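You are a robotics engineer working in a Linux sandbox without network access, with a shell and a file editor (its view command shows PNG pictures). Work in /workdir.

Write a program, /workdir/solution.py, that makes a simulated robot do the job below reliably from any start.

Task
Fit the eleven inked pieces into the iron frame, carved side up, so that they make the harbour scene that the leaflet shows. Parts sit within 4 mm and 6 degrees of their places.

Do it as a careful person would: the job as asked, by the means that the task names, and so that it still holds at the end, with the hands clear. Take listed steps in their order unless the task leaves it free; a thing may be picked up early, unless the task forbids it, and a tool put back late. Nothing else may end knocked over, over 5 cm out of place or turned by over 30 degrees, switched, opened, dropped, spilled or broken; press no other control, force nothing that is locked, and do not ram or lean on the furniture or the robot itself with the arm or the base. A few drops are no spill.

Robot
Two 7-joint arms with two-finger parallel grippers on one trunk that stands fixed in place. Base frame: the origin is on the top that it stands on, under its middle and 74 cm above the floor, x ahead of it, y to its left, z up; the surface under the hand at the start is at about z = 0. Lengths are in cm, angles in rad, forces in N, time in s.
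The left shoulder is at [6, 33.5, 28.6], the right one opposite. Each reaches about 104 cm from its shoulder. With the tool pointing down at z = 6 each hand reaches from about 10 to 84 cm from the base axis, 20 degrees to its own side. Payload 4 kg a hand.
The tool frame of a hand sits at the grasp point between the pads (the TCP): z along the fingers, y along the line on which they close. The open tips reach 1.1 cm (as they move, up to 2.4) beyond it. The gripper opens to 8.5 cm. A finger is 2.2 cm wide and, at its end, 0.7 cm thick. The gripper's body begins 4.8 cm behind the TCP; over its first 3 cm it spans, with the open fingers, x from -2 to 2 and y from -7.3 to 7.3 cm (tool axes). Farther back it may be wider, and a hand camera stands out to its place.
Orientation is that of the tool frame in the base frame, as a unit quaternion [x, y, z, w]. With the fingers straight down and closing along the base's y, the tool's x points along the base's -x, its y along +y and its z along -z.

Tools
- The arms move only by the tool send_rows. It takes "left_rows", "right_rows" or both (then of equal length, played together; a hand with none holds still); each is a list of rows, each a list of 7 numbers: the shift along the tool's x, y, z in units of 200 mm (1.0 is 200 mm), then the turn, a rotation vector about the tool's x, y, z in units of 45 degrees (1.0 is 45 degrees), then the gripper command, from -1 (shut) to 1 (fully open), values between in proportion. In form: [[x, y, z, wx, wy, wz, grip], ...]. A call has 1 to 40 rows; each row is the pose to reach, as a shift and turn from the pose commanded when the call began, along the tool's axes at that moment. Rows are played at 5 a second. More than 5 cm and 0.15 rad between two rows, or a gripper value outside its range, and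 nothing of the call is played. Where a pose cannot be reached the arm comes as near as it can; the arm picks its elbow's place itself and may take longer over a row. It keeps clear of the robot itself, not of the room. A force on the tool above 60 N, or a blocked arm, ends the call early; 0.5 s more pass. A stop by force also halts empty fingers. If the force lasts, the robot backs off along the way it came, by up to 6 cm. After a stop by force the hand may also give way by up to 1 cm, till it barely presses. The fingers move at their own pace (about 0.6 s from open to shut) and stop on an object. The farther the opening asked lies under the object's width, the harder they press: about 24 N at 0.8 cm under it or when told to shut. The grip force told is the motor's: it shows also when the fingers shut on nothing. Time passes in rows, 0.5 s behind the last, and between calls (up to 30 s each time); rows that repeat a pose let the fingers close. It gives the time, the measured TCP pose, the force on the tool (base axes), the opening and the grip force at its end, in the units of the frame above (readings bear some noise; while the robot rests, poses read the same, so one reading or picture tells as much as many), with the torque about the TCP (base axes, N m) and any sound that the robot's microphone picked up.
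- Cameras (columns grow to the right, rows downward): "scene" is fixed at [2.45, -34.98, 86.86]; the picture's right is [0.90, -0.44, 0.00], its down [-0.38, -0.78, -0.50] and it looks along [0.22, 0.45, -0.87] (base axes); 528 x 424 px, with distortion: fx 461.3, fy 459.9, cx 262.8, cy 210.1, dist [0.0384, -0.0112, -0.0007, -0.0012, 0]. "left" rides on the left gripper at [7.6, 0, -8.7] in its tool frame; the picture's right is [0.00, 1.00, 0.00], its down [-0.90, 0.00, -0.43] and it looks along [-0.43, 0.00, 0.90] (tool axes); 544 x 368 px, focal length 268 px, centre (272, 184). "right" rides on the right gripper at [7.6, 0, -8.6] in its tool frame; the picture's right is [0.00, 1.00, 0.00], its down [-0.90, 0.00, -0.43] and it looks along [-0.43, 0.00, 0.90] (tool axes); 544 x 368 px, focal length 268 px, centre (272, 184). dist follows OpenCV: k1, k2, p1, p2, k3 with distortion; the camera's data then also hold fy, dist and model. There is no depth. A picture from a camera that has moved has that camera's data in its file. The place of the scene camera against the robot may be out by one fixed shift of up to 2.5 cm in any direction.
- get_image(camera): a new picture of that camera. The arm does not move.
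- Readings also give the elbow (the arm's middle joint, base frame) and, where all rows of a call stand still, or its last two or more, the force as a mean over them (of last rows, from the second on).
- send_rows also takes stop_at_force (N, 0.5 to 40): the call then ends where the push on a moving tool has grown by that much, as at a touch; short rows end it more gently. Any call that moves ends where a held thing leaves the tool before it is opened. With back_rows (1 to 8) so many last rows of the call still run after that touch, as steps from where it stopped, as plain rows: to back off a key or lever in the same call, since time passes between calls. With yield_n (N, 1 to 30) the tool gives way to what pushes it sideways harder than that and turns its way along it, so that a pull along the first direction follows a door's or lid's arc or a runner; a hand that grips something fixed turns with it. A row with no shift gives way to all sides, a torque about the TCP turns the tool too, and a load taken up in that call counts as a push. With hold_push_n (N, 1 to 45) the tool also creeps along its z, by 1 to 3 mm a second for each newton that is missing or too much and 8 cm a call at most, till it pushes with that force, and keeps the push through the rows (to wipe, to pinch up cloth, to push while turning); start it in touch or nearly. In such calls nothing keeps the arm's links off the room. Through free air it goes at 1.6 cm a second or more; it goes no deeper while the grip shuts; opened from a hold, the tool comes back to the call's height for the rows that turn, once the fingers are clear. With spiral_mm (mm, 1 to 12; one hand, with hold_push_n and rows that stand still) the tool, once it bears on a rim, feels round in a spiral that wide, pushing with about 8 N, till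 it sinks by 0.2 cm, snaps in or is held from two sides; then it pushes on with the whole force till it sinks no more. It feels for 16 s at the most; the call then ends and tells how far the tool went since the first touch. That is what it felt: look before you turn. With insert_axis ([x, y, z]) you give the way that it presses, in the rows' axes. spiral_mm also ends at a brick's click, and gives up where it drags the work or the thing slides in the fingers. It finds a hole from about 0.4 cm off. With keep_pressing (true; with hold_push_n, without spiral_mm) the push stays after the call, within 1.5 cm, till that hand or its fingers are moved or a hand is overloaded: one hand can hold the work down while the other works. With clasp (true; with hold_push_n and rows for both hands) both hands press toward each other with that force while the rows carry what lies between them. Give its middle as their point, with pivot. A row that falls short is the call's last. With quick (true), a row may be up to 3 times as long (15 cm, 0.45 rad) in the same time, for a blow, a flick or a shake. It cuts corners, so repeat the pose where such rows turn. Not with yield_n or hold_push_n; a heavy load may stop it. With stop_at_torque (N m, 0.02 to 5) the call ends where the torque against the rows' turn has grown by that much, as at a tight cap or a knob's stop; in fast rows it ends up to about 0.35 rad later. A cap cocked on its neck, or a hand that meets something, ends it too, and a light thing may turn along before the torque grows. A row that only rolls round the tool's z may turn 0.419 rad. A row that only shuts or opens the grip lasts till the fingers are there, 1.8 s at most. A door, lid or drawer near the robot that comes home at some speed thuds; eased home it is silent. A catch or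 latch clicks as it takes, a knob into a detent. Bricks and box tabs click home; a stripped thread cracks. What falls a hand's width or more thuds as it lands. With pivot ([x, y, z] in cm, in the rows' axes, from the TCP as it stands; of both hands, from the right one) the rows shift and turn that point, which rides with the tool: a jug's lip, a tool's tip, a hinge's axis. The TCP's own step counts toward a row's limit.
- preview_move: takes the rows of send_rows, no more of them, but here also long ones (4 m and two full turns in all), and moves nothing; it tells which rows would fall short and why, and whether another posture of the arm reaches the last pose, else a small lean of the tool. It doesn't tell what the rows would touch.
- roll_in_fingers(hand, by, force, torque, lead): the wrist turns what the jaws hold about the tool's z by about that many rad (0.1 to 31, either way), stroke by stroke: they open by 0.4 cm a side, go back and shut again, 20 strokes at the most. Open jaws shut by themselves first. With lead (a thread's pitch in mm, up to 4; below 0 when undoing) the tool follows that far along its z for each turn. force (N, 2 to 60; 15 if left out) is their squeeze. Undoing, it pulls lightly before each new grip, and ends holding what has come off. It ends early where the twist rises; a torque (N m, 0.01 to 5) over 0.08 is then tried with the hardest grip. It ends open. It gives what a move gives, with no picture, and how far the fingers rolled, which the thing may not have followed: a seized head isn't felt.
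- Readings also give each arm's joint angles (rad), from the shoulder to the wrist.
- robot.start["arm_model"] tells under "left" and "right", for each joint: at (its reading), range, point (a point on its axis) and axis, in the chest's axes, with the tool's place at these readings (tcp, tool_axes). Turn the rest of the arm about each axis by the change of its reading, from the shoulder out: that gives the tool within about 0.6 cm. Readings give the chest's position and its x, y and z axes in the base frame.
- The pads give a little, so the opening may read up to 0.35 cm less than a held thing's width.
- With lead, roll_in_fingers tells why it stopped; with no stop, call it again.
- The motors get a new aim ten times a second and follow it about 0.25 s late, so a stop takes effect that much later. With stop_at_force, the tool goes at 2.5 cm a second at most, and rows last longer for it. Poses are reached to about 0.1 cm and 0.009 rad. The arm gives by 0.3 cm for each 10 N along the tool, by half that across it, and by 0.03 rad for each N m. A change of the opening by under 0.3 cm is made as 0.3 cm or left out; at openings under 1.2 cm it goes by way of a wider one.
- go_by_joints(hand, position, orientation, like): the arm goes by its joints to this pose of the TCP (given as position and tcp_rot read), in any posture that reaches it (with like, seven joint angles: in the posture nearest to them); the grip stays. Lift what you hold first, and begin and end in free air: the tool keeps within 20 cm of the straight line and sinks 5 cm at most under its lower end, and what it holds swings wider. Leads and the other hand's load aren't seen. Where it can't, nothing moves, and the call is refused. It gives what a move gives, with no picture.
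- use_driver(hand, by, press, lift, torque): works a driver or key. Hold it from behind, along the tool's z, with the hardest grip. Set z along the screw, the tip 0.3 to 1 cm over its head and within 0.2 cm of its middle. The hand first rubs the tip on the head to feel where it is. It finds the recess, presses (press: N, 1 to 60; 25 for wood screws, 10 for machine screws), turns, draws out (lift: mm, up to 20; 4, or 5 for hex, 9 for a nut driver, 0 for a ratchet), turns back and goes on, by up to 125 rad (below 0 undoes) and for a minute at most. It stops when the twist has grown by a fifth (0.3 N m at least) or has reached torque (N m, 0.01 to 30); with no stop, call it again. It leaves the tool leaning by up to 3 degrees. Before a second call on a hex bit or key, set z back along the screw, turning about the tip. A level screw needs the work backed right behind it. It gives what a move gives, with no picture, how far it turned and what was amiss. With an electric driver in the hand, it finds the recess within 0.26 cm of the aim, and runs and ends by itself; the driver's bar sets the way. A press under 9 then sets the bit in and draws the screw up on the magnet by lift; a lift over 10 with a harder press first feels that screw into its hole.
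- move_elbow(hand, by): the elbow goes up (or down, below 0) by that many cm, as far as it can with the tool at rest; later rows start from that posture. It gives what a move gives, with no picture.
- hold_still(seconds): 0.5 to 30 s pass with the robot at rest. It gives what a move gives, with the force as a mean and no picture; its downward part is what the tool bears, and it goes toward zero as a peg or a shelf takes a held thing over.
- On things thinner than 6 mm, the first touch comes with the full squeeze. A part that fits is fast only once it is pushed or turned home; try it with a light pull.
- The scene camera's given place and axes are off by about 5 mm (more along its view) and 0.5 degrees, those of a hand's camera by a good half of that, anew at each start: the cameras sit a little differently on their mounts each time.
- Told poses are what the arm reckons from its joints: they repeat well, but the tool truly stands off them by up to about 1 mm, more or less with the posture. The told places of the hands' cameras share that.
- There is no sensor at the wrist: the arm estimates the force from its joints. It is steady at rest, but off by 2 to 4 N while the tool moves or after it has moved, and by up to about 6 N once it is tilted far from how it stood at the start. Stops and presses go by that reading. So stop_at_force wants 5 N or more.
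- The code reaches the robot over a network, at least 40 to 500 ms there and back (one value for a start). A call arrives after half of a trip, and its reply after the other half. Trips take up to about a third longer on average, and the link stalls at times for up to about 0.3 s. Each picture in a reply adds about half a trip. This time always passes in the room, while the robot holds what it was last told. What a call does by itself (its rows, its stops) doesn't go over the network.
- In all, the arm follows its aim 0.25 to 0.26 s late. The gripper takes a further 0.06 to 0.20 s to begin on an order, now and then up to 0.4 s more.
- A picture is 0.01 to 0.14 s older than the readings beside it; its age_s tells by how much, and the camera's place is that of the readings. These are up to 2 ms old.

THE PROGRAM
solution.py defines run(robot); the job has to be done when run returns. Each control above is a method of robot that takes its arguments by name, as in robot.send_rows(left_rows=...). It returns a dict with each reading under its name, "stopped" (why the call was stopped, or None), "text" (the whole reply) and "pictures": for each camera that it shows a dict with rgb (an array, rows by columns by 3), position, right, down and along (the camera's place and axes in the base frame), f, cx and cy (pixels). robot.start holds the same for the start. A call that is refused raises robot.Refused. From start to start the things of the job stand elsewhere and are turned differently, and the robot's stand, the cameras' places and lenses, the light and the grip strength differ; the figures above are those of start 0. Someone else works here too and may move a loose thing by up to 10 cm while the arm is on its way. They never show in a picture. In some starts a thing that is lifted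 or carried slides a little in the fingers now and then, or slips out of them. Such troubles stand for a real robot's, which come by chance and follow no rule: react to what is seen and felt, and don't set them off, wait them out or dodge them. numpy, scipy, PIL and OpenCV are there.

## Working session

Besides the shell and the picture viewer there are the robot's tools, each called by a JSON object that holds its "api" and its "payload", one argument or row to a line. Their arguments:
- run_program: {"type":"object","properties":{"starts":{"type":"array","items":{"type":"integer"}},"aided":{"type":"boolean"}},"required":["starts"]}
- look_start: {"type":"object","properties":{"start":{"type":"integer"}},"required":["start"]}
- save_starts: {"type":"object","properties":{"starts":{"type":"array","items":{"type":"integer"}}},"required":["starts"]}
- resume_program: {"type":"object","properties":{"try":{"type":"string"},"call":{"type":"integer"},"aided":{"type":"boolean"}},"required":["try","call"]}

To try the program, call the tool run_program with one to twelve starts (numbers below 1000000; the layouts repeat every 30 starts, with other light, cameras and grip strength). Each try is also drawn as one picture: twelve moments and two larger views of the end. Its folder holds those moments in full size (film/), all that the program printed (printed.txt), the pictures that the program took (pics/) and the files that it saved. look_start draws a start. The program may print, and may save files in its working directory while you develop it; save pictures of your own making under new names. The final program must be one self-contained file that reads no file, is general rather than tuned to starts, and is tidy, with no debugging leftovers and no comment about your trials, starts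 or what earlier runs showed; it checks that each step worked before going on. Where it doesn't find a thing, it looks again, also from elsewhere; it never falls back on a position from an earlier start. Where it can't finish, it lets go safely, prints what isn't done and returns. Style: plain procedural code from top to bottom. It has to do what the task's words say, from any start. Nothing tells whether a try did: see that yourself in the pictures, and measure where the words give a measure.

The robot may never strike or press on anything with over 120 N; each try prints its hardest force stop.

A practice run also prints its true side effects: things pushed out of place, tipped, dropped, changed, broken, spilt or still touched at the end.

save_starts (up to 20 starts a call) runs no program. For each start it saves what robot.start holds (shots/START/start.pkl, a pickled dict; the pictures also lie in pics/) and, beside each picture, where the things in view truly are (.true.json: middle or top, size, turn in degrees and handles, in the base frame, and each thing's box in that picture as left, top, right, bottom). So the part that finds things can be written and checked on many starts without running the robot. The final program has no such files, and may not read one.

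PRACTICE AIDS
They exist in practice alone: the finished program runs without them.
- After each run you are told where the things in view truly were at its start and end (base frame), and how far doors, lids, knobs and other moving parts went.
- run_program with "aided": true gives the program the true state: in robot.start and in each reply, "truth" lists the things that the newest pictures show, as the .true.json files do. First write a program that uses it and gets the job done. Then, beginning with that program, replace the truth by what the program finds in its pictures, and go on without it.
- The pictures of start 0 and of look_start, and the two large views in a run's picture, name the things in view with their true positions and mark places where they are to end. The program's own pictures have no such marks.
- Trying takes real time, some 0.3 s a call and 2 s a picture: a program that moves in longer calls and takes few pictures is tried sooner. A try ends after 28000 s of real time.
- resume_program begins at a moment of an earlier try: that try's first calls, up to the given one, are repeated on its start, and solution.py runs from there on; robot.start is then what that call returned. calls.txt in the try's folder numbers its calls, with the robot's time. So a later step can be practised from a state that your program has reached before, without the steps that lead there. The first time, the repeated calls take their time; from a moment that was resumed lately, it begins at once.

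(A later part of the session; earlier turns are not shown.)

```bash
cd /workdir/dev/src; cat 40_room.py 50_arms.py 60_survey.py
```

```text
def search_room(views):
    """Poses of the board, the tub's rim and the leaflet's foot, each with its score."""
    ends = [(0, y * LEAFLET_HALF) for y in (-1.3, -1, 1, 1.3)]
    foot = [(a, b, WHITER, weight) for a, b, weight in zip(ends, ends[1:], (-0.25, 1, -0.25))]
    shapes = dict(board=(BOARD_TOP, sides(BOARD_HALF, EDGE, 1 / 4), range(-15, 16)),
                  tub=(TUB_TOP, sides(TUB_HALF, EDGE, 1 / 4), range(-90, 90, 3)), leaflet=(0.2, foot, range(-20, 21)))
    return {name: search_shape(views, TABLE_LOW, TABLE_HIGH, *shape) for name, shape in shapes.items()}


def clearance(points, skip=()):
    """The least room between the points and the table, what stands on it and the robot's trunk and feet."""
    def over(T, outline, spare=0.0):
        local = carry(inv(T), points)
        return np.maximum(outside(outline, local).max(1), local[:, 2]) - spare

    room = state["room"]
    rooms = [points[:, 2]]
    for x, y, radius, low, high in ROBOT_COLUMNS:
        rooms.append(np.max([np.hypot(points[:, 0] - x, points[:, 1] - y) - radius, low - points[:, 2], points[:, 2] - high], 0))
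    if "board" in room:
        rooms.append(over(room["board"], rectangle(BOARD_HALF)))
    if "tub" in room:
        rooms += [over(room["tub"], rectangle(TUB_HALF), 0.6), over(raised(room["tub"], 3), rectangle(TUB_HALF - 3))]
    if "leaflet" in room:
        x, y, z = carry(inv(room["leaflet"]), points).T
        rooms.append(np.max([(z - LEAFLET_RISE * x) / np.hypot(1, LEAFLET_RISE), abs(y) - LEAFLET_HALF, z - LEAFLET_TOP], 0) - 0.6)
    if state["frame"] and "frame" not in skip:
        frame = state["frame"]["right"]
        in_pocket = -outside(rectangle(POCKET_HALF), carry(inv(frame), points)).max(1)
        rooms += [np.maximum(over(frame, rectangle(FRAME_HALF)), in_pocket), over(raised(frame, -POCKET_DEPTH), rectangle(FRAME_HALF))]
    rooms += [over(T, OUTLINE[name]) for name, T in state["pieces"].items() if name not in skip]
    return np.min(rooms)


# ---------------------------------------------------------------- the arms

def read(hand, what):
    return np.array(state["reading"][f"{hand}_{what}"], float)


def tool(hand):
    return pose(read(hand, "position"), Rotation.from_quat(read(hand, "tcp_rot")).as_rotvec())


def look(hand):
    picture = state["robot"].get_image(camera=hand)["pictures"][hand]
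    return make_view(picture, hand, tool(hand), float(read(hand, "finger_gap")))


def forward(hand, angles):
    """The tool's pose at these joint angles, with a point on each joint's axis and the axes."""
    model = state["model"][hand]
    R, shift, points, axes = np.eye(3), np.array(state["reading"]["chest position"], float), [], []
    for point, axis, angle in zip(model["point"], model["axis"], angles - model["at"]):
        points.append(R @ point + shift)
        axes.append(R @ axis)
        R = R @ rot(axis * angle)
        shift = points[-1] - R @ point
    T = np.eye(4)
    T[:3, :3], T[:3, 3] = R @ model["tool_axes"].T, R @ model["tcp"] + shift
    return T, np.array(points), np.array(axes)


def posture(hand, T, like=None):
    """Joint angles that reach T with the elbow up and room to spare at each joint, or None."""
    model = state["model"][hand]
    bearing = -SIDE[hand] * np.arctan2(T[1, 3] - model["point"][1][1], T[0, 3] - model["point"][1][0])
    starts = [[bearing, 0.5, swing, 1.8, 0, 0.8, 0] for swing in (0, 0.4, -0.4)] if like is None else [like]
    for start in starts:
        angles = np.array(start, float)
        for _ in range(40):
            now, points, axes = forward(hand, angles)
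            error = np.r_[(T[:3, 3] - now[:3, 3]) / 30, now[:3, :3] @ twist(inv(now) @ T)[3:], start[2] - angles[2]]
            if np.abs(error).max() < 1e-3:
                angles = (angles + np.pi) % (2 * np.pi) - np.pi
                if np.all((angles > model["range"][:, 0] + 0.08) & (angles < model["range"][:, 1] - 0.08)) and angles[3] > 0.35:
                    return angles
                break
            change = np.vstack([np.cross(axes, now[:3, 3] - points).T / 30, axes.T, np.eye(7)[2]])
            step = np.linalg.solve(change.T @ change + 1e-4 * np.eye(7), change.T @ error)
            angles += step * min(1, 0.5 / np.abs(step).max())
    return None


def note_reply(hand, reply, target):
    """Keeps the readings and the commanded pose. Tells whether the hand got to the target."""
    state["reading"] = reply
    distance, angle = apart(tool(hand), target)
    arrived = not reply["stopped"] and distance < 0.3 and angle < 1.5
    state["aim"][hand] = target if arrived else tool(hand)
    return arrived


def rows_to(hand, targets, pace):
    stops = [np.zeros(6)] + [twist(inv(state["aim"][hand]) @ target) for target in targets]
    legs = np.diff(stops, axis=0)
    counts = np.maximum(np.linalg.norm(legs[:, :3], axis=1) / pace, np.linalg.norm(legs[:, 3:], axis=1) / 0.1)
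    counts = (counts * min(1, 35 / (counts.sum() + 1e-9))).astype(int) + 1
    steps = np.vstack([np.linspace(a, b, count + 1)[1:] for a, b, count in zip(stops, stops[1:], counts)])
    return {f"{hand}_rows": np.c_[steps[:, :3] / 20, steps[:, 3:] / (np.pi / 4), [state["grip"][hand]] * len(steps)].tolist()}


def glide(hand, *targets, pace=1.5, guard=None):
    """Moves the tool in straight lines, by so many cm a row. With a guard it stops at that force."""
    options = {} if guard is None else dict(stop_at_force=guard)
    return note_reply(hand, state["robot"].send_rows(**rows_to(hand, targets, pace), **options), targets[-1])


def in_reach(hand, target):
    return "every row is in reach" in state["robot"].preview_move(**rows_to(hand, [target], 1.5))["text"]


def set_gap(hand, gap):
    """Drives the fingers toward this opening and gives the one that they come to."""
    grip = float(np.clip(gap / 4.25 - 1, -1, 1))
    if abs(grip - state["grip"][hand]) > 0.01:
        state["grip"][hand] = grip
        glide(hand, state["aim"][hand], state["aim"][hand])
    return float(read(hand, "finger_gap"))


def ways_to(hand, target, load):
    """Ways by the joints to the target, as (room, first pose, last pose, last angles), the lowest clear one first."""
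    points, skip = hand_points(round(float(read(hand, "finger_gap")), 1)), ()
    if load:
        points, skip = np.vstack([points, carry(load[1], fill(prism(load[0])))]), load[:1]
    start, angles, ending = state["aim"][hand], read(hand, "joint angles"), posture(hand, target)
    tight = []
    for height in (0, 8, 10, 13, 17, 22) if ending is not None else ():
        first, last = (raised(T, max(0, height - T[2, 3])) for T in (start, target))
        ends = posture(hand, first, angles) if height > start[2, 3] else angles, posture(hand, last, ending)
        if ends[0] is None or ends[1] is None or 0 < height <= min(start[2, 3], target[2, 3]):
            continue
        path = [forward(hand, q)[0] for q in np.linspace(*ends, int(np.abs(ends[1] - ends[0]).max() / 0.1) + 8)]
        path += [raised(T, share * (end[2, 3] - T[2, 3])) for T, end in ((start, first), (target, last)) for share in (0.3, 0.7)]
        room = min(clearance(carry(T, points), skip) for T in path)
        if room > 1.2:
            yield room, first, last, ends[1]
        elif room > 0.4:
            tight.append((room, first, last, ends[1]))
    yield from sorted(tight, key=lambda way: -way[0])


def travel(hand, target, load=None):
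    """Takes the hand to the target, as low as is clear. A load is (name, pose in the tool)."""
    for _, first, last, angles in islice(ways_to(hand, target, load), 3):
        if apart(first, state["aim"][hand])[0] > 0.1 and not glide(hand, first):
            return False
        try:
            reply = state["robot"].go_by_joints(hand=hand, position=last[:3, 3].tolist(), like=angles.tolist(),
                                                orientation=Rotation.from_matrix(last[:3, :3]).as_quat().tolist())
        except state["robot"].Refused:
            continue
        return note_reply(hand, reply, last) and (apart(last, target)[0] < 0.1 or glide(hand, target))
    return False


def park(hand, places=PARK):
    rest = pointing_down(places[hand], 90 * SIDE[hand])
    return apart(tool(hand), rest)[0] < 1 or travel(hand, rest)


def make_way(hand, target):
    """Parks the other hand, farther off if this one is to work near it."""
    other = "left" if hand == "right" else "right"
    near = target[1, 3] * SIDE[other] > 18 or apart(tool(other), pointing_down(FAR_PARK[other]))[0] < 1
    return near and park(other, FAR_PARK) or park(other)


def bring(hand, target):
    """Takes an empty hand to the target, after the other one has made way."""
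    return make_way(hand, target) and travel(hand, target)


# ---------------------------------------------------------------- looking around

def sweep(hand, shift=0):
    """Views of this hand's half of the table, taken from the middle outward."""
    views = []
    for share, x in zip((0, 1 / 3, 2 / 3), (35, 29, 35)):
        if bring(hand, pointing_down((x + shift, share * PARK[hand][1], 26), 90 * SIDE[hand])):
            views.append(look(hand))
    park(hand)
    return views + [look(hand)]


def over_frame(hand, frame, degrees, height):
    """Brings the hand's camera over the frame from that direction and gives its view, or None."""
    for lean in (0, 12, -12):
        target = pointing_down(frame[:3, 3], degrees * SIDE[hand]) @ pose(turn=(0, np.radians(lean), 0))
        if bring(hand, moved(target, (-1, 0, -height, 0, 0, 0))):
            return look(hand)
    return None


def calibrate(hand, rough):
    """Measures the camera's mounting error on the frame, and the frame as this arm reckons it."""
    views, sightings = [], []
    for degrees in (70, 160, 250, 320):
        view = over_frame(hand, rough, degrees, 15)
        T, score = search_frame(view) if view else (None, 0)
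        if score > 0.55 and apart(T, rough)[0] < 4:
            views.append(view)
            sightings.append(turned_like(T, rough))
    if len(views) < 3:
        return False
    frame, _ = fit_mount(views, sightings)
    views += filter(None, [over_frame(hand, frame, degrees, 7) for degrees in (270, 90)])
    frame, agreement = fit_mount(views, [frame] * len(views))
    if agreement < 0.55:
        state["mount"][hand] = np.zeros(6)
        return False
    state["frame"][hand] = frame
    return True


def survey():
    """Finds the frame, the things around it and the pieces. Tells whether the work can begin."""
    views = []
    for shift in (0, -4, 4):
        views += sweep("left", shift) + sweep("right", shift)
        state["room"] = {name: T for name, (T, score) in search_room(views).items() if score > 0.4}
        rough, score = max(map(search_frame, views), key=lambda found: found[1])
        if score > 0.6 and len(state["room"]) == 3 or shift > 0:
            break
    if score < 0.5 or "board" not in state["room"]:
        return False
    if not all(calibrate(hand, rough) or calibrate(hand, rough) for hand in ("right", "left")):
        return False
    views = [remount(view) for view in views]
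    state["room"].update((name, T) for name, (T, score) in search_room(views).items() if score > 0.4)
    for name in ORDER:
        note_piece(name, search_piece(views, name))
    return True


def note_piece(name, T):
    """Keeps where a piece was seen, or forgets it if it wasn't. Tells which."""
    state["pieces"].pop(name, None)
    if T is not None:
        state["pieces"][name] = T
    return T is not None


def see_piece(view, name):
    """Looks for a piece where it was, then in the whole view."""
    T = track_piece(view, name, state["pieces"][name]) if name in state["pieces"] else None
    return note_piece(name, search_piece([view], name) if T is None else T)


def see_others(view, name):
    """Brings up to date the other pieces that should be in plain view."""
    for other, known in list(state["pieces"].items()):
        corners = carry(known, at_height(OUTLINE[other]))
        distance = np.linalg.norm(known[:3, 3] - view["pose"][:3, 3])
        if other != name and distance < 32 and sample(view["free"], project(view, corners), cv2.INTER_NEAREST).all():
            if not see_piece(view, other) or distance > 21 and apart(state["pieces"][other], known)[0] < 0.6:
                note_piece(other, known)


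def move_frame(hand, frame):
    """Keeps a new pose of the frame. If it has moved, so have the pieces in it and the other arm's frame."""
    change = frame @ inv(state["frame"][hand])
    if apart(frame, state["frame"][hand])[0] > 0.35 or apart(frame, state["frame"][hand])[1] > 1.5:
        state["frame"] = {side: change @ T for side, T in state["frame"].items()}
        state["pieces"].update((name, change @ state["pieces"][name]) for name in state["seated"])
    state["frame"][hand] = frame


def see_frame(view, covers=()):
    """Finds the frame where it was, else by the pieces in it, else by its outline. Tells whether it did."""
    known = state["frame"][view["hand"]]
    covers = [*covers, *((name, T) for name, T in state["pieces"].items() if name not in dict(covers))]

    def guesses():
        yield known
        for name in state["seated"][::-1][:4]:
            T = search_piece([view], name)
            if T is not None:
                yield pose((*carry(T, [*-HOME[name], 0])[:2], RIM_TOP), (0, 0, heading(T)))
        T, score = search_frame(view)
        if score > 0.5:
            yield turned_like(T, known)

    for guess in guesses():
        frame, agreement = fit_frame(view, guess, covers)
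        if agreement > 0.55:
            move_frame(view["hand"], frame)
            return True
    return False


def look_for(name, hand):
    """Looks for a lost piece from higher up, then all over the table."""
    set_gap(hand, 8.5)
    here = state["aim"][hand]
    if bring(hand, pointing_down((*np.clip(here[:2, 3], (28, -36), (40, 42)), 22), np.degrees(heading(here)) + 180)):
        if see_piece(look(hand), name):
            return True
    for shift, other in product((0, -6), sorted(SIDE, key=lambda side: side != hand)):
        if note_piece(name, search_piece(sweep(other, shift), name)):
            return True
    return False
```

```bash
cd /workdir/dev/src; cat 70_plan.py 80_act.py; cat ../dev_tail.py
```

```text
# ---------------------------------------------------------------- choosing grasps

def home(hand, name):
    return state["frame"][hand] @ pose((*HOME[name], PIECE_THICK - POCKET_DEPTH))


def back(T, distance=STAND_OFF):
    return moved(T, (0, 0, -distance, 0, 0, 0))


def holds(name):
    """Ways to take a piece, as dicts. Only a shallow, upright hold on the parallel sides can put it in place."""
    left_top, left_bottom, right_bottom, right_top = OUTLINE[name][:, 0]
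    middle = OUTLINE[name][:, 0].mean()
    slants = np.arctan(np.array([left_top - left_bottom, right_top - right_bottom]) / PIECE_DEPTH)
    across = (right_top + right_bottom - left_top - left_bottom) / 2 + 1.1 * np.ptp(slants)
    found = []
    for turn, width in ((0, PIECE_DEPTH), (180, PIECE_DEPTH), (90, across), (270, across)):
        upright = pointing_down((middle, 0, 0), turn - (np.degrees(slants.mean()) if turn % 180 else 0))
        ways = [(DEEP, lean, tilt) for lean in (0, 12, -12, 24, -24, 36, 48) for tilt in (0, 12, -12)]
        for depth, lean, tilt in ways + ([] if turn % 180 else [(SHALLOW, 0, 0), (SHALLOW - 0.25, 0, 0)]):
            tips = moved(upright, (0, 0, depth, 0, 0, 0)) @ pose(turn=(np.radians(tilt), 0, 0)) @ pose(turn=(0, np.radians(lean), 0))
            direct = depth < DEEP
            cost = 4 * (SHALLOW - depth) if direct else 10 + 2 * bool(turn % 180) + abs(lean - 3) / 12 + abs(tilt) / 4
            found.append(dict(key=(turn, depth, lean, tilt), tool=back(tips, tip_reach(width)), width=width, direct=direct,
                              cost=cost, gap=round(width + (1.4 if direct else 1.6), 1)))
    return found


def room_for(hold, name, T):
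    """The least room around the hand as it comes down on the piece at T and shuts."""
    grasp = T @ hold["tool"]
    points = [carry(back(grasp, distance), hand_points(hold["gap"])) for distance in (0, 2, STAND_OFF)]
    return clearance(np.vstack(points + [carry(grasp, hand_points(round(hold["width"], 1)))]), (name,))


def postures(hand, grasp):
    """Joint angles at a grasp, if the arm also reaches the poses above it and behind it; else None."""
    angles = posture(hand, back(grasp))
    if angles is None or any(posture(hand, T, angles) is None for T in (grasp, raised(grasp, 2))):
        return None
    return angles


def best_grasp(name, T, shunned=(), direct=None):
    """The cheapest (hand, hold) for the piece at T, or None."""
    options = []
    for hold in holds(name):
        if direct in (None, hold["direct"]) and slope(T @ hold["tool"]) > 130:
            room = room_for(hold, name, T)
            if room > 0.08:
                options.append((hold["cost"] + 6 * max(0.0, 0.6 - room), hold))
    best, best_cost = None, np.inf
    for cost, hold in sorted(options, key=lambda option: option[0]):
        for hand in SIDE:
            if cost >= best_cost or (hand, hold["key"]) in shunned:
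                continue
            angles = postures(hand, T @ hold["tool"])
            if angles is None:
                continue
            effort = 0.2 * np.abs(angles - read(hand, "joint angles")).max() + 4 * max(0.0, abs(angles[3] - 1.6) - 0.7)
            if hold["direct"]:
                placing = home(hand, name) @ hold["tool"]
                there = postures(hand, placing)
                if there is None or clearance(carry(placing, hand_points(PIECE_DEPTH + 0.7)), ("frame", *ORDER)) < 0.3:
                    continue
                effort += 0.5 * np.abs(there - angles).max() + 4 * max(0.0, abs(there[3] - 1.6) - 0.7)
            if cost + effort < best_cost:
                best, best_cost = (hand, hold), cost + effort
    return best


def resting_places(hand, name, load):
    """Poses on the open board where the held piece can be left and then taken for fitting, the nearest first."""
    now = tool(hand) @ load
    spots = carry(state["room"]["board"], at_height(plane_grid(4 - BOARD_HALF, BOARD_HALF - 3.9, 2).reshape(-1, 2), PIECE_THICK))
    disc = at_height(np.array([(r * np.cos(a), r * np.sin(a)) for r in (0, 2.5, 4.8) for a in np.arange(0, 6.28, 0.4)]), -1.2)
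    spots = [spot for spot in spots if clearance(spot + disc, (name,)) > 0.85]
    hold = dict(tool=inv(load), width=float(read(hand, "finger_gap")), gap=round(float(read(hand, "finger_gap")) + 1.2, 1))
    towards = (now[:3, 3] + state["frame"][hand][:3, 3]) / 2
    for spot in sorted(spots, key=lambda spot: np.linalg.norm(spot - towards))[:60]:
        for turn in (0, 45, -45, 90, -90, 135, -135, 180):
            T = pose(spot, (0, 0, heading(now) + np.radians(turn)))
            if room_for(hold, name, T) > 0.15 and postures(hand, T @ hold["tool"]) is not None:
                if best_grasp(name, T, direct=True):
                    yield T
                    break


# ---------------------------------------------------------------- handling a piece

def holding(hand):
    """Whether something keeps the fingers apart."""
    return read(hand, "finger_gap") > 4.25 * (state["grip"][hand] + 1) + 0.3


def let_go(hand, wider=1.0):
    set_gap(hand, read(hand, "finger_gap") + wider)
    glide(hand, back(state["aim"][hand], 2), back(state["aim"][hand], STAND_OFF + 1))


def see_load(view, name, load):
    """Pose of the held piece in the tool, also if it has slid or swung a little, or None."""
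    for shift, turn in ((0, 0), (0, 0.3), (0, -0.3), (0.6, 0), (-0.6, 0), (0, 0.6), (0, -0.6)):
        guess = pose((shift, 0, 2), (0, turn, 0)) @ pose((0, 0, -2)) @ load
        T, match = fit_piece(view, name, view["tool"] @ guess, HELD)
        if match > 0.85:
            return inv(view["tool"]) @ T @ state["bias"]
    return None


def pick(hand, name, hold):
    """Takes the piece from the stand-off. Gives its pose in the tool, or None."""
    T = state["pieces"][name]
    grasp = T @ hold["tool"]
    if not (glide(hand, back(grasp, 2.5)) and glide(hand, grasp, pace=0.5, guard=GUARD)):
        glide(hand, back(state["aim"][hand], 3), back(grasp))
        return None
    if abs(set_gap(hand, hold["width"] - 1.3) - hold["width"]) > 0.7:
        set_gap(hand, hold["gap"])
        glide(hand, back(grasp))
        return None
    load, state["bias"] = inv(tool(hand)) @ T, np.eye(4)
    if hold["direct"] and slope(T) < 0.5:
        # While the piece still lies at its known height, a look tells how far the camera misjudges its distance.
        view = look(hand)
        seen = see_load(view, name, load)
        if seen is not None:
            load = inv(view["tool"]) @ settled(view, name, view["tool"] @ seen)
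            state["bias"] = pose((inv(seen) @ load)[:3, 3])
    glide(hand, raised(grasp, 0.4), raised(grasp, 1.5), back(raised(grasp, 1.5), 3.5), pace=1.0)
    return load if holding(hand) else None


def take(name):
    """Finds a piece, wherever it has been moved to, and lifts it. Gives (hand, hold, load) or None."""
    hand, shunned = "right", set()
    for _ in range(14):
        if name not in state["pieces"] and not look_for(name, hand):
            return None
        known = state["pieces"][name]
        choice = best_grasp(name, known, shunned)
        if choice is None:
            return None
        hand, hold = choice
        shunned.add((hand, hold["key"]))
        if not bring(hand, back(known @ hold["tool"])):
            continue
        set_gap(hand, hold["gap"])
        view = look(hand)
        see_others(view, name)
        if not see_piece(view, name):
            shunned.clear()
            continue
        T = state["pieces"][name]
        distance, angle = apart(known, T)
        if distance > 1.5 or angle > 12:
            shunned.clear()
        elif room_for(hold, name, T) > 0.05 and in_reach(hand, T @ hold["tool"]):
            load = pick(hand, name, hold)
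            if load is not None:
                return hand, hold, load
            if not see_piece(look(hand), name) or apart(state["pieces"][name], T)[0] > 0.3:
                shunned.clear()
    return None


def set_down(hand, name, load):
    """Leaves the held piece lying flat on the open board."""
    def looked_at(load):
        seen = see_load(look(hand), name, load)
        return load if seen is None else seen

    load = looked_at(load)
    for T in islice(resting_places(hand, name, load), 6):
        arrived = make_way(hand, T) and travel(hand, raised(T, 4.5) @ inv(load), (name, load))
        if not holding(hand):
            return
        if arrived:
            load = looked_at(load)
            if glide(hand, raised(T, 1.5) @ inv(load)):
                glide(hand, raised(T, 0.05) @ inv(load), pace=0.3, guard=GUARD)
                break
    else:
        lowest = np.min(carry(tool(hand) @ load, prism(name))[:, 2])
        glide(hand, raised(state["aim"][hand], -lowest), pace=0.4, guard=GUARD)
    note_piece(name, tool(hand) @ load)
    let_go(hand)


def off_home(hand, name):
    """Pose of a piece against its place."""
    return inv(home(hand, name)) @ state["pieces"][name]


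def is_seated(hand, name):
    off = off_home(hand, name)
    return np.hypot(*off[:2, 3]) < 0.35 and abs(off[2, 3]) < 0.1 and slope(off) < 1 and abs(heading(off)) < 0.08


def entry_shift(hand, name):
    """How far from its place, along the frame's axes, a piece comes down so as to miss those already there."""
    shift = np.zeros(2)
    for axis, way, spare in ((0, 1, 0.35), (1, -1, 0.25)):
        behind, ahead = [0], []
        for other in state["seated"]:
            step = HOME[other] - HOME[name]
            if abs(step[0]) < 7 and abs(step[1]) < 5 and (step[1] != 0) == axis:
                offs = way * (carry(off_home(hand, other), at_height(OUTLINE[other]))[:, axis] - OUTLINE[other][:, axis])
                if way * step[axis] < 0:
                    behind.append(offs.max())
                else:
                    ahead.append(offs.min())
        shift[axis] = way * ((max(behind[1:] or behind) + min(ahead)) / 2 if ahead else max(behind) + spare)
    return shift


def place(hand, name, load):
    """Puts the held piece in its place. Tells whether it was let go there; if not, it may still be held."""
    for _ in range(3):
        hover = moved(home(hand, name), (*entry_shift(hand, name), 4, 0, 0, 0))
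        if not travel(hand, hover @ inv(load), (name, load)) or not holding(hand):
            return False
        view = look(hand)
        load = see_load(view, name, load)
        if load is None or not see_frame(view, [(name, view["tool"] @ load)]):
            return False
        distance, angle = apart(view["tool"] @ load, raised(home(hand, name), 4))
        if distance < 1.5 and angle < 10:
            break
    tips = carry(inv(load), [(x, y, tip_reach(PIECE_DEPTH)) for x in (-1.1, 1.1) for y in (-2.8, 2.8)])
    depth = -tips[:, 2].min()
    if depth > SHALLOW + 0.35:
        return False

    def at(sideways, height):
        return moved(home(hand, name), (sideways[0] - 0.02, sideways[1] + 0.02, height, 0, 0, 0)) @ inv(load)

    # The piece comes down beside its neighbours, closes up to them above the rim, and is let go
    # before the fingertips would touch the next row.
    shift, over_rim = entry_shift(hand, name), max(POCKET_DEPTH + 0.2, depth + 0.25)
    release = depth + 0.15 if any(HOME[other][1] != HOME[name][1] for other in state["seated"]) else 0.1
    if not (glide(hand, at(shift, 3.0))
            and glide(hand, at(shift, over_rim), at((0, 0), over_rim), at((0, 0), release), pace=0.25, guard=GUARD)):
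        glide(hand, raised(state["aim"][hand], 4))
        return False
    note_piece(name, home(hand, name))
    let_go(hand, 0.7)
    return True


def pushes(hand, name):
    """Tool poses (from, to) that push a piece toward its place by a side that sticks out, the farthest out first."""
    outline, off = OUTLINE[name], off_home(hand, name)
    corners = carry(off, prism(name))
    excess = outside(outline, corners).max(0)
    for side in np.argsort(-excess):
        a, b = outline[side], outline[(side + 1) % 4]
        outward = np.arctan2(a[0] - b[0], b[1] - a[1])
        top = (corners[side, 2] + corners[(side + 1) % 4, 2]) / 2
        across = (off[:2, 3] @ (b - a)) / ((b - a) @ (b - a))
        for height, facing in product((-0.9, 0.25), (0, 180)):
            wall = home(hand, name) @ pose((*(a + (b - a) * (0.5 + across)), height), (0, 0, outward))
            path = [wall @ pointing_down((out + 1.1, 0, tip_reach(PUSH_GAP)), facing) for out in (excess[side] + 0.5, 0)]
            if excess[side] > 0.12 and top > height + 0.4 and postures(hand, path[0]) is not None:
                if min(clearance(carry(T, hand_points(PUSH_GAP)), (name,)) for T in (back(path[0]), *path)) > 0.15:
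                    yield path


def nudge(hand, name):
    """Pushes a piece that lies a little off its place with the fingertips. Tells whether it did."""
    off = off_home(hand, name)
    if np.hypot(*off[:2, 3]) > 2.2 or abs(heading(off)) > 0.4 or off[2, 3] > 1.5:
        return False
    for start, end in pushes(hand, name):
        if bring(hand, back(start)):
            set_gap(hand, PUSH_GAP)
            if glide(hand, back(start, 2.5)) and glide(hand, start, pace=0.4, guard=GUARD):
                glide(hand, end, pace=0.2, guard=GUARD)
                glide(hand, start)
            glide(hand, back(start, STAND_OFF + 2))
            set_gap(hand, 8.5)
            return True
    return False


def clear_frame(name):
    """Takes any other loose piece off the frame."""
    for other in [other for other in state["pieces"] if other != name and other not in state["seated"]]:
        T = state["pieces"].get(other)
        if T is not None and beyond(state["frame"]["right"], POCKET_HALF, T[:3, 3]) < 2.5 and not is_seated("right", other):
            taken = take(other)
            if taken:
                set_down(taken[0], other, taken[2])
                see_piece(look(taken[0]), other)


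def fit_in(name):
    """Brings a piece from wherever it lies to its place. Tells whether it is seen to sit there."""
    hand, nudges = "right", 0
    for _ in range(16):
        if name not in state["pieces"] and not look_for(name, hand):
            return False
        if is_seated(hand, name):
            return True
        clear_frame(name)
        if nudges < 4 and nudge("right", name):
            hand, nudges = "right", nudges + 1
        else:
            taken = take(name)
            if taken is None and nudges == 0:
                return False
            nudges = 0
            if taken is None:
                continue
            hand, hold, load = taken
            if not (hold["direct"] and place(hand, name, load)) and holding(hand):
                set_down(hand, name, load)
        view = look(hand)
        see_piece(view, name)
        see_others(view, name)
    return False


def check_scene():
    """Looks at the whole frame and gives the pieces that sit in their places."""
    good = set()
    for degrees in (150, 240, 60):
        view = over_frame("right", state["frame"]["right"], degrees, 12)
        if view and see_frame(view):
            good.update(name for name in ORDER if name not in good and see_piece(view, name) and is_seated("right", name))
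        if len(good) == len(ORDER):
            break
    return [name for name in ORDER if name in good]


def work():
    """Fits the pieces in the leaflet's order, and once more those that the check finds amiss."""
    for _ in range(3):
        for name in ORDER:
            if name not in state["seated"] and fit_in(name):
                state["seated"].append(name)
        set_gap("right", 8.5)
        state["seated"] = check_scene()
        if len(state["seated"]) == len(ORDER):
            return


def run(robot):
    start = robot.start
    state.update(robot=robot, reading=start, room={}, frame={}, pieces={}, seated=[], grip=dict.fromkeys(SIDE, 1.0),
                 bias=np.eye(4), mount={hand: np.zeros(6) for hand in SIDE},
                 model={hand: {key: np.array(start["arm_model"][hand][key], float)
                               for key in ("at", "range", "point", "axis", "tcp", "tool_axes")} for hand in SIDE})
    state["aim"] = {hand: tool(hand) for hand in SIDE}
    if survey():
        work()
    else:
        print("The frame was not found.")
    for hand in SIDE:
        park(hand)
    missing = [name for name in ORDER if name not in state["seated"]]
    print("Not done: these pieces are not in place: " + ", ".join(missing) if missing else "All pieces are in place.")


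# ======== development logging (not part of the final program)
import pickle, time, traceback
np.set_printoptions(precision=2, suppress=True, linewidth=200)
_L = dict(f=None, snaps=[], truth={}, depth=0)
def _log(*a):
    print('%6.1f' % state.get('reading', {}).get('t', 0), '  ' * _L['depth'], *a, file=_L['f'], flush=True)
def _fmt(x):
    if isinstance(x, np.ndarray) and x.shape == (4, 4): return '<%.2f %.2f %.2f h%.1f s%.1f>' % (*x[:3, 3], np.degrees(heading(x)), slope(x) if slope(x) < 115 else slope(x) - 180)
    if isinstance(x, dict): return str(x['key']) if 'key' in x else 'view' if 'rgb' in x else '{' + ' '.join(k + _fmt(v) for k, v in x.items()) + '}'
    if isinstance(x, (tuple, list)): return '(' + ' '.join(map(_fmt, x)) + ')' if len(x) < 5 else '[%d]' % len(x)
    if isinstance(x, (float, np.floating)): return '%.2f' % x
    return str(x)
def _wrap(n, pre=False, only=None):
    f = globals()[n]
    def g(*a, **k):
        if pre: _log(n, *map(_fmt, a))
        _L['depth'] += pre
        try: r = f(*a, **k)
        finally: _L['depth'] -= pre
        if not _L.get('quiet') and (only is None or only(r)): _log(n, *([] if pre else map(_fmt, a)), '->', _fmt(r), _extra(n, a, r))
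        return r
    globals()[n] = g
def _true(name):
    t = _L['truth'].get(name + ' piece')
    return t and (t['centre'], t['yaw'], t['tilt'])
def _extra(n, a, r):
    if n == 'see_piece' and r:
        T = state['pieces'][a[1]]; o = inv(home(a[0]['hand'], a[1])) @ T
        return '%s true %s' % (_fmt(T), _true(a[1])) + (' OFF ' + _fmt(o) if apart(o, np.eye(4))[0] < 3 else '')
    if n == 'see_load':
        t = _true(a[1]); m = t and carry(inv(a[0]['tool']), t[0])
        return ('' if r is None else 'delta %s err %s' % (_fmt(inv(a[2]) @ r), t and carry(r, [0, 0, -1.05]) - m)) + ' truemid %s tilt %s' % (m, t and t[2])
    if n == 'calibrate': return '%s %s %s' % (state['mount'][a[0]][:3], np.degrees(state['mount'][a[0]][3:]), _fmt(state['frame'].get(a[0])))
    if n == 'survey': return _fmt(state['room']) + _fmt(state['pieces'])
    return ''
for _n in ('fit_in', 'place', 'pick', 'set_down', 'look_for', 'survey', 'check_scene') + tuple(n for n in ('nudge', 'turn_over', 'press_home', 'refind_frame') if n in globals()): _wrap(_n, True)
_so = see_others
def see_others(v, name):
    old = dict(state['pieces']); _L['quiet'] = True
    try: _so(v, name)
    finally: _L['quiet'] = False
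    for n, T in state['pieces'].items():
        d, a = apart(T, old.get(n, T))
        if d > 0.3 or a > 5: _log('MOVED', n, _fmt(old[n]), _fmt(T), _true(n))
for _n in ('see_piece', 'see_load', 'calibrate', 'search_room'): _wrap(_n)
_bg = best_grasp
def best_grasp(name, T, shunned=(), direct=None):
    r = _bg(name, T, shunned, direct)
    if direct is None: _log('best_grasp', name, _fmt(T), len(shunned), '->', _fmt(r))
    return r
for _n in ('travel', 'glide', 'in_reach', 'see_frame'): _wrap(_n, only=lambda r: not r)
_ff = fit_frame
def fit_frame(v, g, *a, **k):
    r = _ff(v, g, *a, **k); _log('fit_frame', _fmt(inv(g) @ r[0]), '%.2f' % r[1]); return r
class _Proxy:
    def __init__(s, r): s.r = r; s.start = r.start; s.Refused = r.Refused; s.n = 0
    def __getattr__(s, n):
        def call(**k):
            s.n += 1
            try: r = getattr(s.r, n)(**k)
            except s.Refused as e: _log('REFUSED', n, str(e)[:150]); raise
            for t in r.get('truth') or []: _L['truth'][t['name']] = t
            if r.get('stopped'): _log('STOP call', s.n, n, r['stopped'][:160])
            if n == 'preview_move' and 'every row' not in r['text']: _log('PREVIEW', r['text'][:300])
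            for line in r.get('text', '').split('\n'):
                if 'sound' in line.lower() or 'thud' in line.lower(): _log('SOUND', line[:150])
            if n == 'get_image':
                h = k['camera']; _log('#%d picture %d %s' % (s.n, len(_L['snaps']), h))
                _L['snaps'].append(dict(tag='', hand=h, pic=r['pictures'][h], truth=r.get('truth'), read={a: b for a, b in state['reading'].items() if a not in ('pictures', 'truth', 'arm_model')},
                                        state=pickle.dumps({a: b for a, b in state.items() if a not in ('robot', 'reading')})))
            return r
        return call
_run = run
def run(robot):
    _L['f'] = open('log.txt', 'w'); t = time.process_time()
    try: _run(_Proxy(robot))
    except Exception: print(traceback.format_exc()[-700:]); _log(traceback.format_exc())
    finally:
        _log('cpu', time.process_time() - t); pickle.dump(_L['snaps'], open('snaps.pkl', 'wb'))
```

```bash
cd /workdir/dev; cat ed.py t_l.py t_plan.py t_u.py sumlog.sh; grep -n "SOUND\|STOP" ../runs/011_start1/log.txt | head; sed -n 1,60p ../runs/011_start1/log.txt | cut -c1-200 | tail -32
```

```text
def sub(f,a,b):
    f=f if '/' in f or f.startswith('dev_') else 'src/'+f
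    s=open(f).read(); assert s.count(a)==1,(f,a,s.count(a)); open(f,'w').write(s.replace(a,b))
def cut(f,a,z,b):
    """replace from a up to (not including) z"""
    f='src/'+f; s=open(f).read(); i=s.index(a); j=s.index(z,i) if z else len(s); open(f,'w').write(s[:i]+b+s[j:])
exec(open('t_frame.py').read().split("if __nam"+"e__")[0])
def load(d):
    return pickle.load(open(d+'/snaps.pkl','rb'))
def view_of(s):
    state.update(pickle.loads(s['state'])); return mk(s)
def true_pose(s,name):
    t=[t for t in s['truth'] if t['name']==name+' piece']
    if not t: return None
    t=t[0]; return pose(np.add(t['centre'],[0,0,1.05]),(0,0,np.radians(t['yaw'])))
def draw(v,items,z=3,box=None):
    im=v['rgb'].copy(); im[v['free']==0]=im[v['free']==0]*.8+[40,0,0]
    im=cv2.resize(im,None,fx=z,fy=z,interpolation=cv2.INTER_CUBIC).clip(0,255).astype('uint8').copy()
    for name,T,c in items:
        if T is None: continue
        p=(project(v,carry(T,at_height(OUTLINE[name])))+.5)*z-.5
        cv2.polylines(im,[np.round(p*16).astype(np.int32)],True,c,1,cv2.LINE_AA,4)
    if box: im=im[box[1]*z:box[3]*z,box[0]*z:box[2]*z]
    return im
def save(ims,cols,fn='a.png'):
    while len(ims)%cols: ims.append(ims[0]*0)
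    cv2.imwrite(fn,np.vstack([np.hstack(ims[i:i+cols]) for i in range(0,len(ims),cols)])[:,:,::-1])
if __name__=='__main__':
    S=load('../runs/008_start0'); ims=[]
    for i,n in((21,'cloud'),(23,'cloud'),(26,'cloud'),(29,'gull'),(31,'gull'),(37,'gull')):
        v=view_of(S[i]); T=true_pose(S[i],n)
        F,m=fit_piece(v,n,T,HELD); print(i,n,m,twist(inv(T)@F), v['gap'])
        ims.append(draw(v,[(n,T,(0,255,0)),(n,F,(255,255,0))],3,(192,120,352,280)))
    save(ims,3)
from t_frame import *
import json
def setup(s):
    st=pickle.load(open(f'../shots/{s}/start.pkl','rb')); tr={}
    for f in glob.glob(f'../shots/{s}/pics/*.true.json'):
        j=json.load(open(f)); j=j if isinstance(j,list) else [v for v in j.values() if isinstance(v,list)][0]
        tr.update({t['name']:t for t in j})
    state.update(reading=st,room={},frame={},pieces={},seated=[],model={h:{k:np.array(st['arm_model'][h][k],float) for k in("at","range","point","axis","tcp","tool_axes")} for h in SIDE})
    P=lambda t,z,a=0:pose((*t['centre'][:2],z),(0,0,np.radians(t['yaw']+a)))
    B=state['room']['board']=P(tr['puzzle work board'],.9,90)
    state['room']['tub']=P(tr['washing tub'],8.5) if 'washing tub' in tr else pose((B[0,3]+9.5,B[1,3]-50,8.5),(0,0,np.pi/2))
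    state['room']['leaflet']=P(tr['puzzle block leaflet'],.2,90)@pose((-9.5,0,0))
    state['frame']=dict.fromkeys(SIDE,P(tr['iron frame'],2.2))
    for n in ORDER:
        t=tr.get(n+' piece')
        if not t: continue
        o=outside(rectangle(BOARD_HALF),carry(inv(B),t['centre'])).argmax(); d=B[:3,:3]@[(-1,0,0),(0,-1,0),(1,0,0),(0,1,0)][o]
        state['pieces'][n]=moved(pose(t['centre'],np.cross([0,0,1],d)*np.radians(t['tilt']))@pose(turn=(0,0,np.radians(t['yaw']))),[0,0,1.05,0,0,0])
if __name__=='__main__':
  for s in map(int,sys.argv[1:]):
    setup(s); t=time.time(); o=[]; hs=''
    for n in ORDER:
        if n not in state['pieces']: hs+='?'; continue
        T=state['pieces'][n]; c=best_grasp(n,T); hs+=c[0][0] if c else '!'
        if not c or not c[1]['direct']: o.append(f"{n}{T[:2,3].round()} {c and (c[0][0],c[1]['key'],round(float(room_for(c[1],n,T)),1))}")
        state['pieces'][n]=home('right',n)
    print(s,hs,*o,round(time.time()-t))
from t_l import *
S=load('../runs/011_start1'); V=[view_of(s) for s in S[22:32]]; state['pieces'].pop('cloud',None)
t=time.time(); sp=wood_spots(V[2:],'cloud'); print(sp,time.time()-t)
W=V[:3]; T=fit_solid(W,'cloud',sp[0]); print(T,time.time()-t)
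print(carry(T,[0,0,-1.05]),slope(T),np.degrees(heading(T)),support([(v,evidence(v,'cloud')) for v in W],'cloud',T[None]))
def box(v,im,n,T,c=(0,255,0)):
    p=np.round(project(v,carry(T,prism(n)))*16).astype(np.int32)
    cv2.polylines(im,[p[:4]],True,(255,255,0),1,cv2.LINE_AA,4); cv2.polylines(im,[p[4:]],True,c,1,cv2.LINE_AA,4); return im
ims=[box(v,draw(v,[],1),'cloud',T) for v in W]+[np.dstack([(evidence(v,'cloud')+1)*127,np.zeros((368,544))]).astype('uint8') for v in (V[0],V[2],V[6])]
save(ims,3)
# usage: sumlog.sh rundir  : the notable lines of a log
grep -h "STOP\|SOUND\|REFUSED\|PREVIEW\|MOVED\|> False\|-> None $\|nudge.*True\|look_for\|set_down [rl]\|cpu\|Error\|fit_in [a-z]" $1/log.txt | grep -v "REFUSED go_by\|set_down -> None\|nudge -> False\|fit_in -> True" | sed 's/  */ /g' | cut -c1-${2:-130}
39: 192.8      STOP call 52 go_by_joints stopped (left hand): the held thing left the tool; the commanded pose is now the measured one
249: 629.5      STOP call 264 go_by_joints stopped (left hand): the held thing left the tool; the commanded pose is now the measured one
289: 694.8      STOP call 301 go_by_joints stopped (left hand): the held thing left the tool; the commanded pose is now the measured one
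 149.2    nudge right cloud
 149.2    nudge -> False 
 149.2    best_grasp cloud <42.76 5.38 2.30 h109.2 s1.6> 0 -> (left (0, 0.7, 0, 0))
 183.7    #45 picture 20 left
 183.7    see_piece view cloud -> True <42.47 5.47 3.00 h109.6 s0.0> true ([42.5, 5.3, 2.0], 110.0, 0)
 183.7    pick left cloud (0, 0.7, 0, 0)
 189.6      #50 picture 21 left
 189.6      see_load view cloud <-0.22 0.00 1.47 h-179.8 s-0.1> -> <-0.36 -0.07 1.68 h-179.8 s-1.6> delta <0.14 -0.07 -0.20 h-0.0 s1.6> err [-0.34 -0.09  0.26] truemid [-0.05  0.03  2.47] tilt 0
 192.8    pick -> <-0.22 -0.08 1.47 h-179.9 s-0.1> 
 192.8    place left cloud <-0.22 -0.08 1.47 h-179.9 s-0.1>
 192.8      STOP call 52 go_by_joints stopped (left hand): the held thing left the tool; the commanded pose is now the measured one
 197.0      travel left <34.08 20.05 8.86 h90.0 s-0.5> (cloud <-0.22 -0.08 1.47 h-179.9 s-0.1>) -> False 
 197.0    place -> False 
 197.0    #53 picture 22 left
 197.0    see_piece view cloud -> False 
 197.0    look_for cloud left
 203.8      #56 picture 23 left
 203.8      see_piece view cloud -> False 
 210.2      #58 picture 24 left
 212.8      #60 picture 25 left
 215.9      #62 picture 26 left
 219.2      #64 picture 27 left
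 226.3      #66 picture 28 right
 229.0      #68 picture 29 right
 231.9      #70 picture 30 right
 234.9      #72 picture 31 right
 243.0      #74 picture 32 left
 245.7      #76 picture 33 left
 249.1      #78 picture 34 left
 252.2      #80 picture 35 left
 259.5      #82 picture 36 right
 262.0      #84 picture 37 right
```

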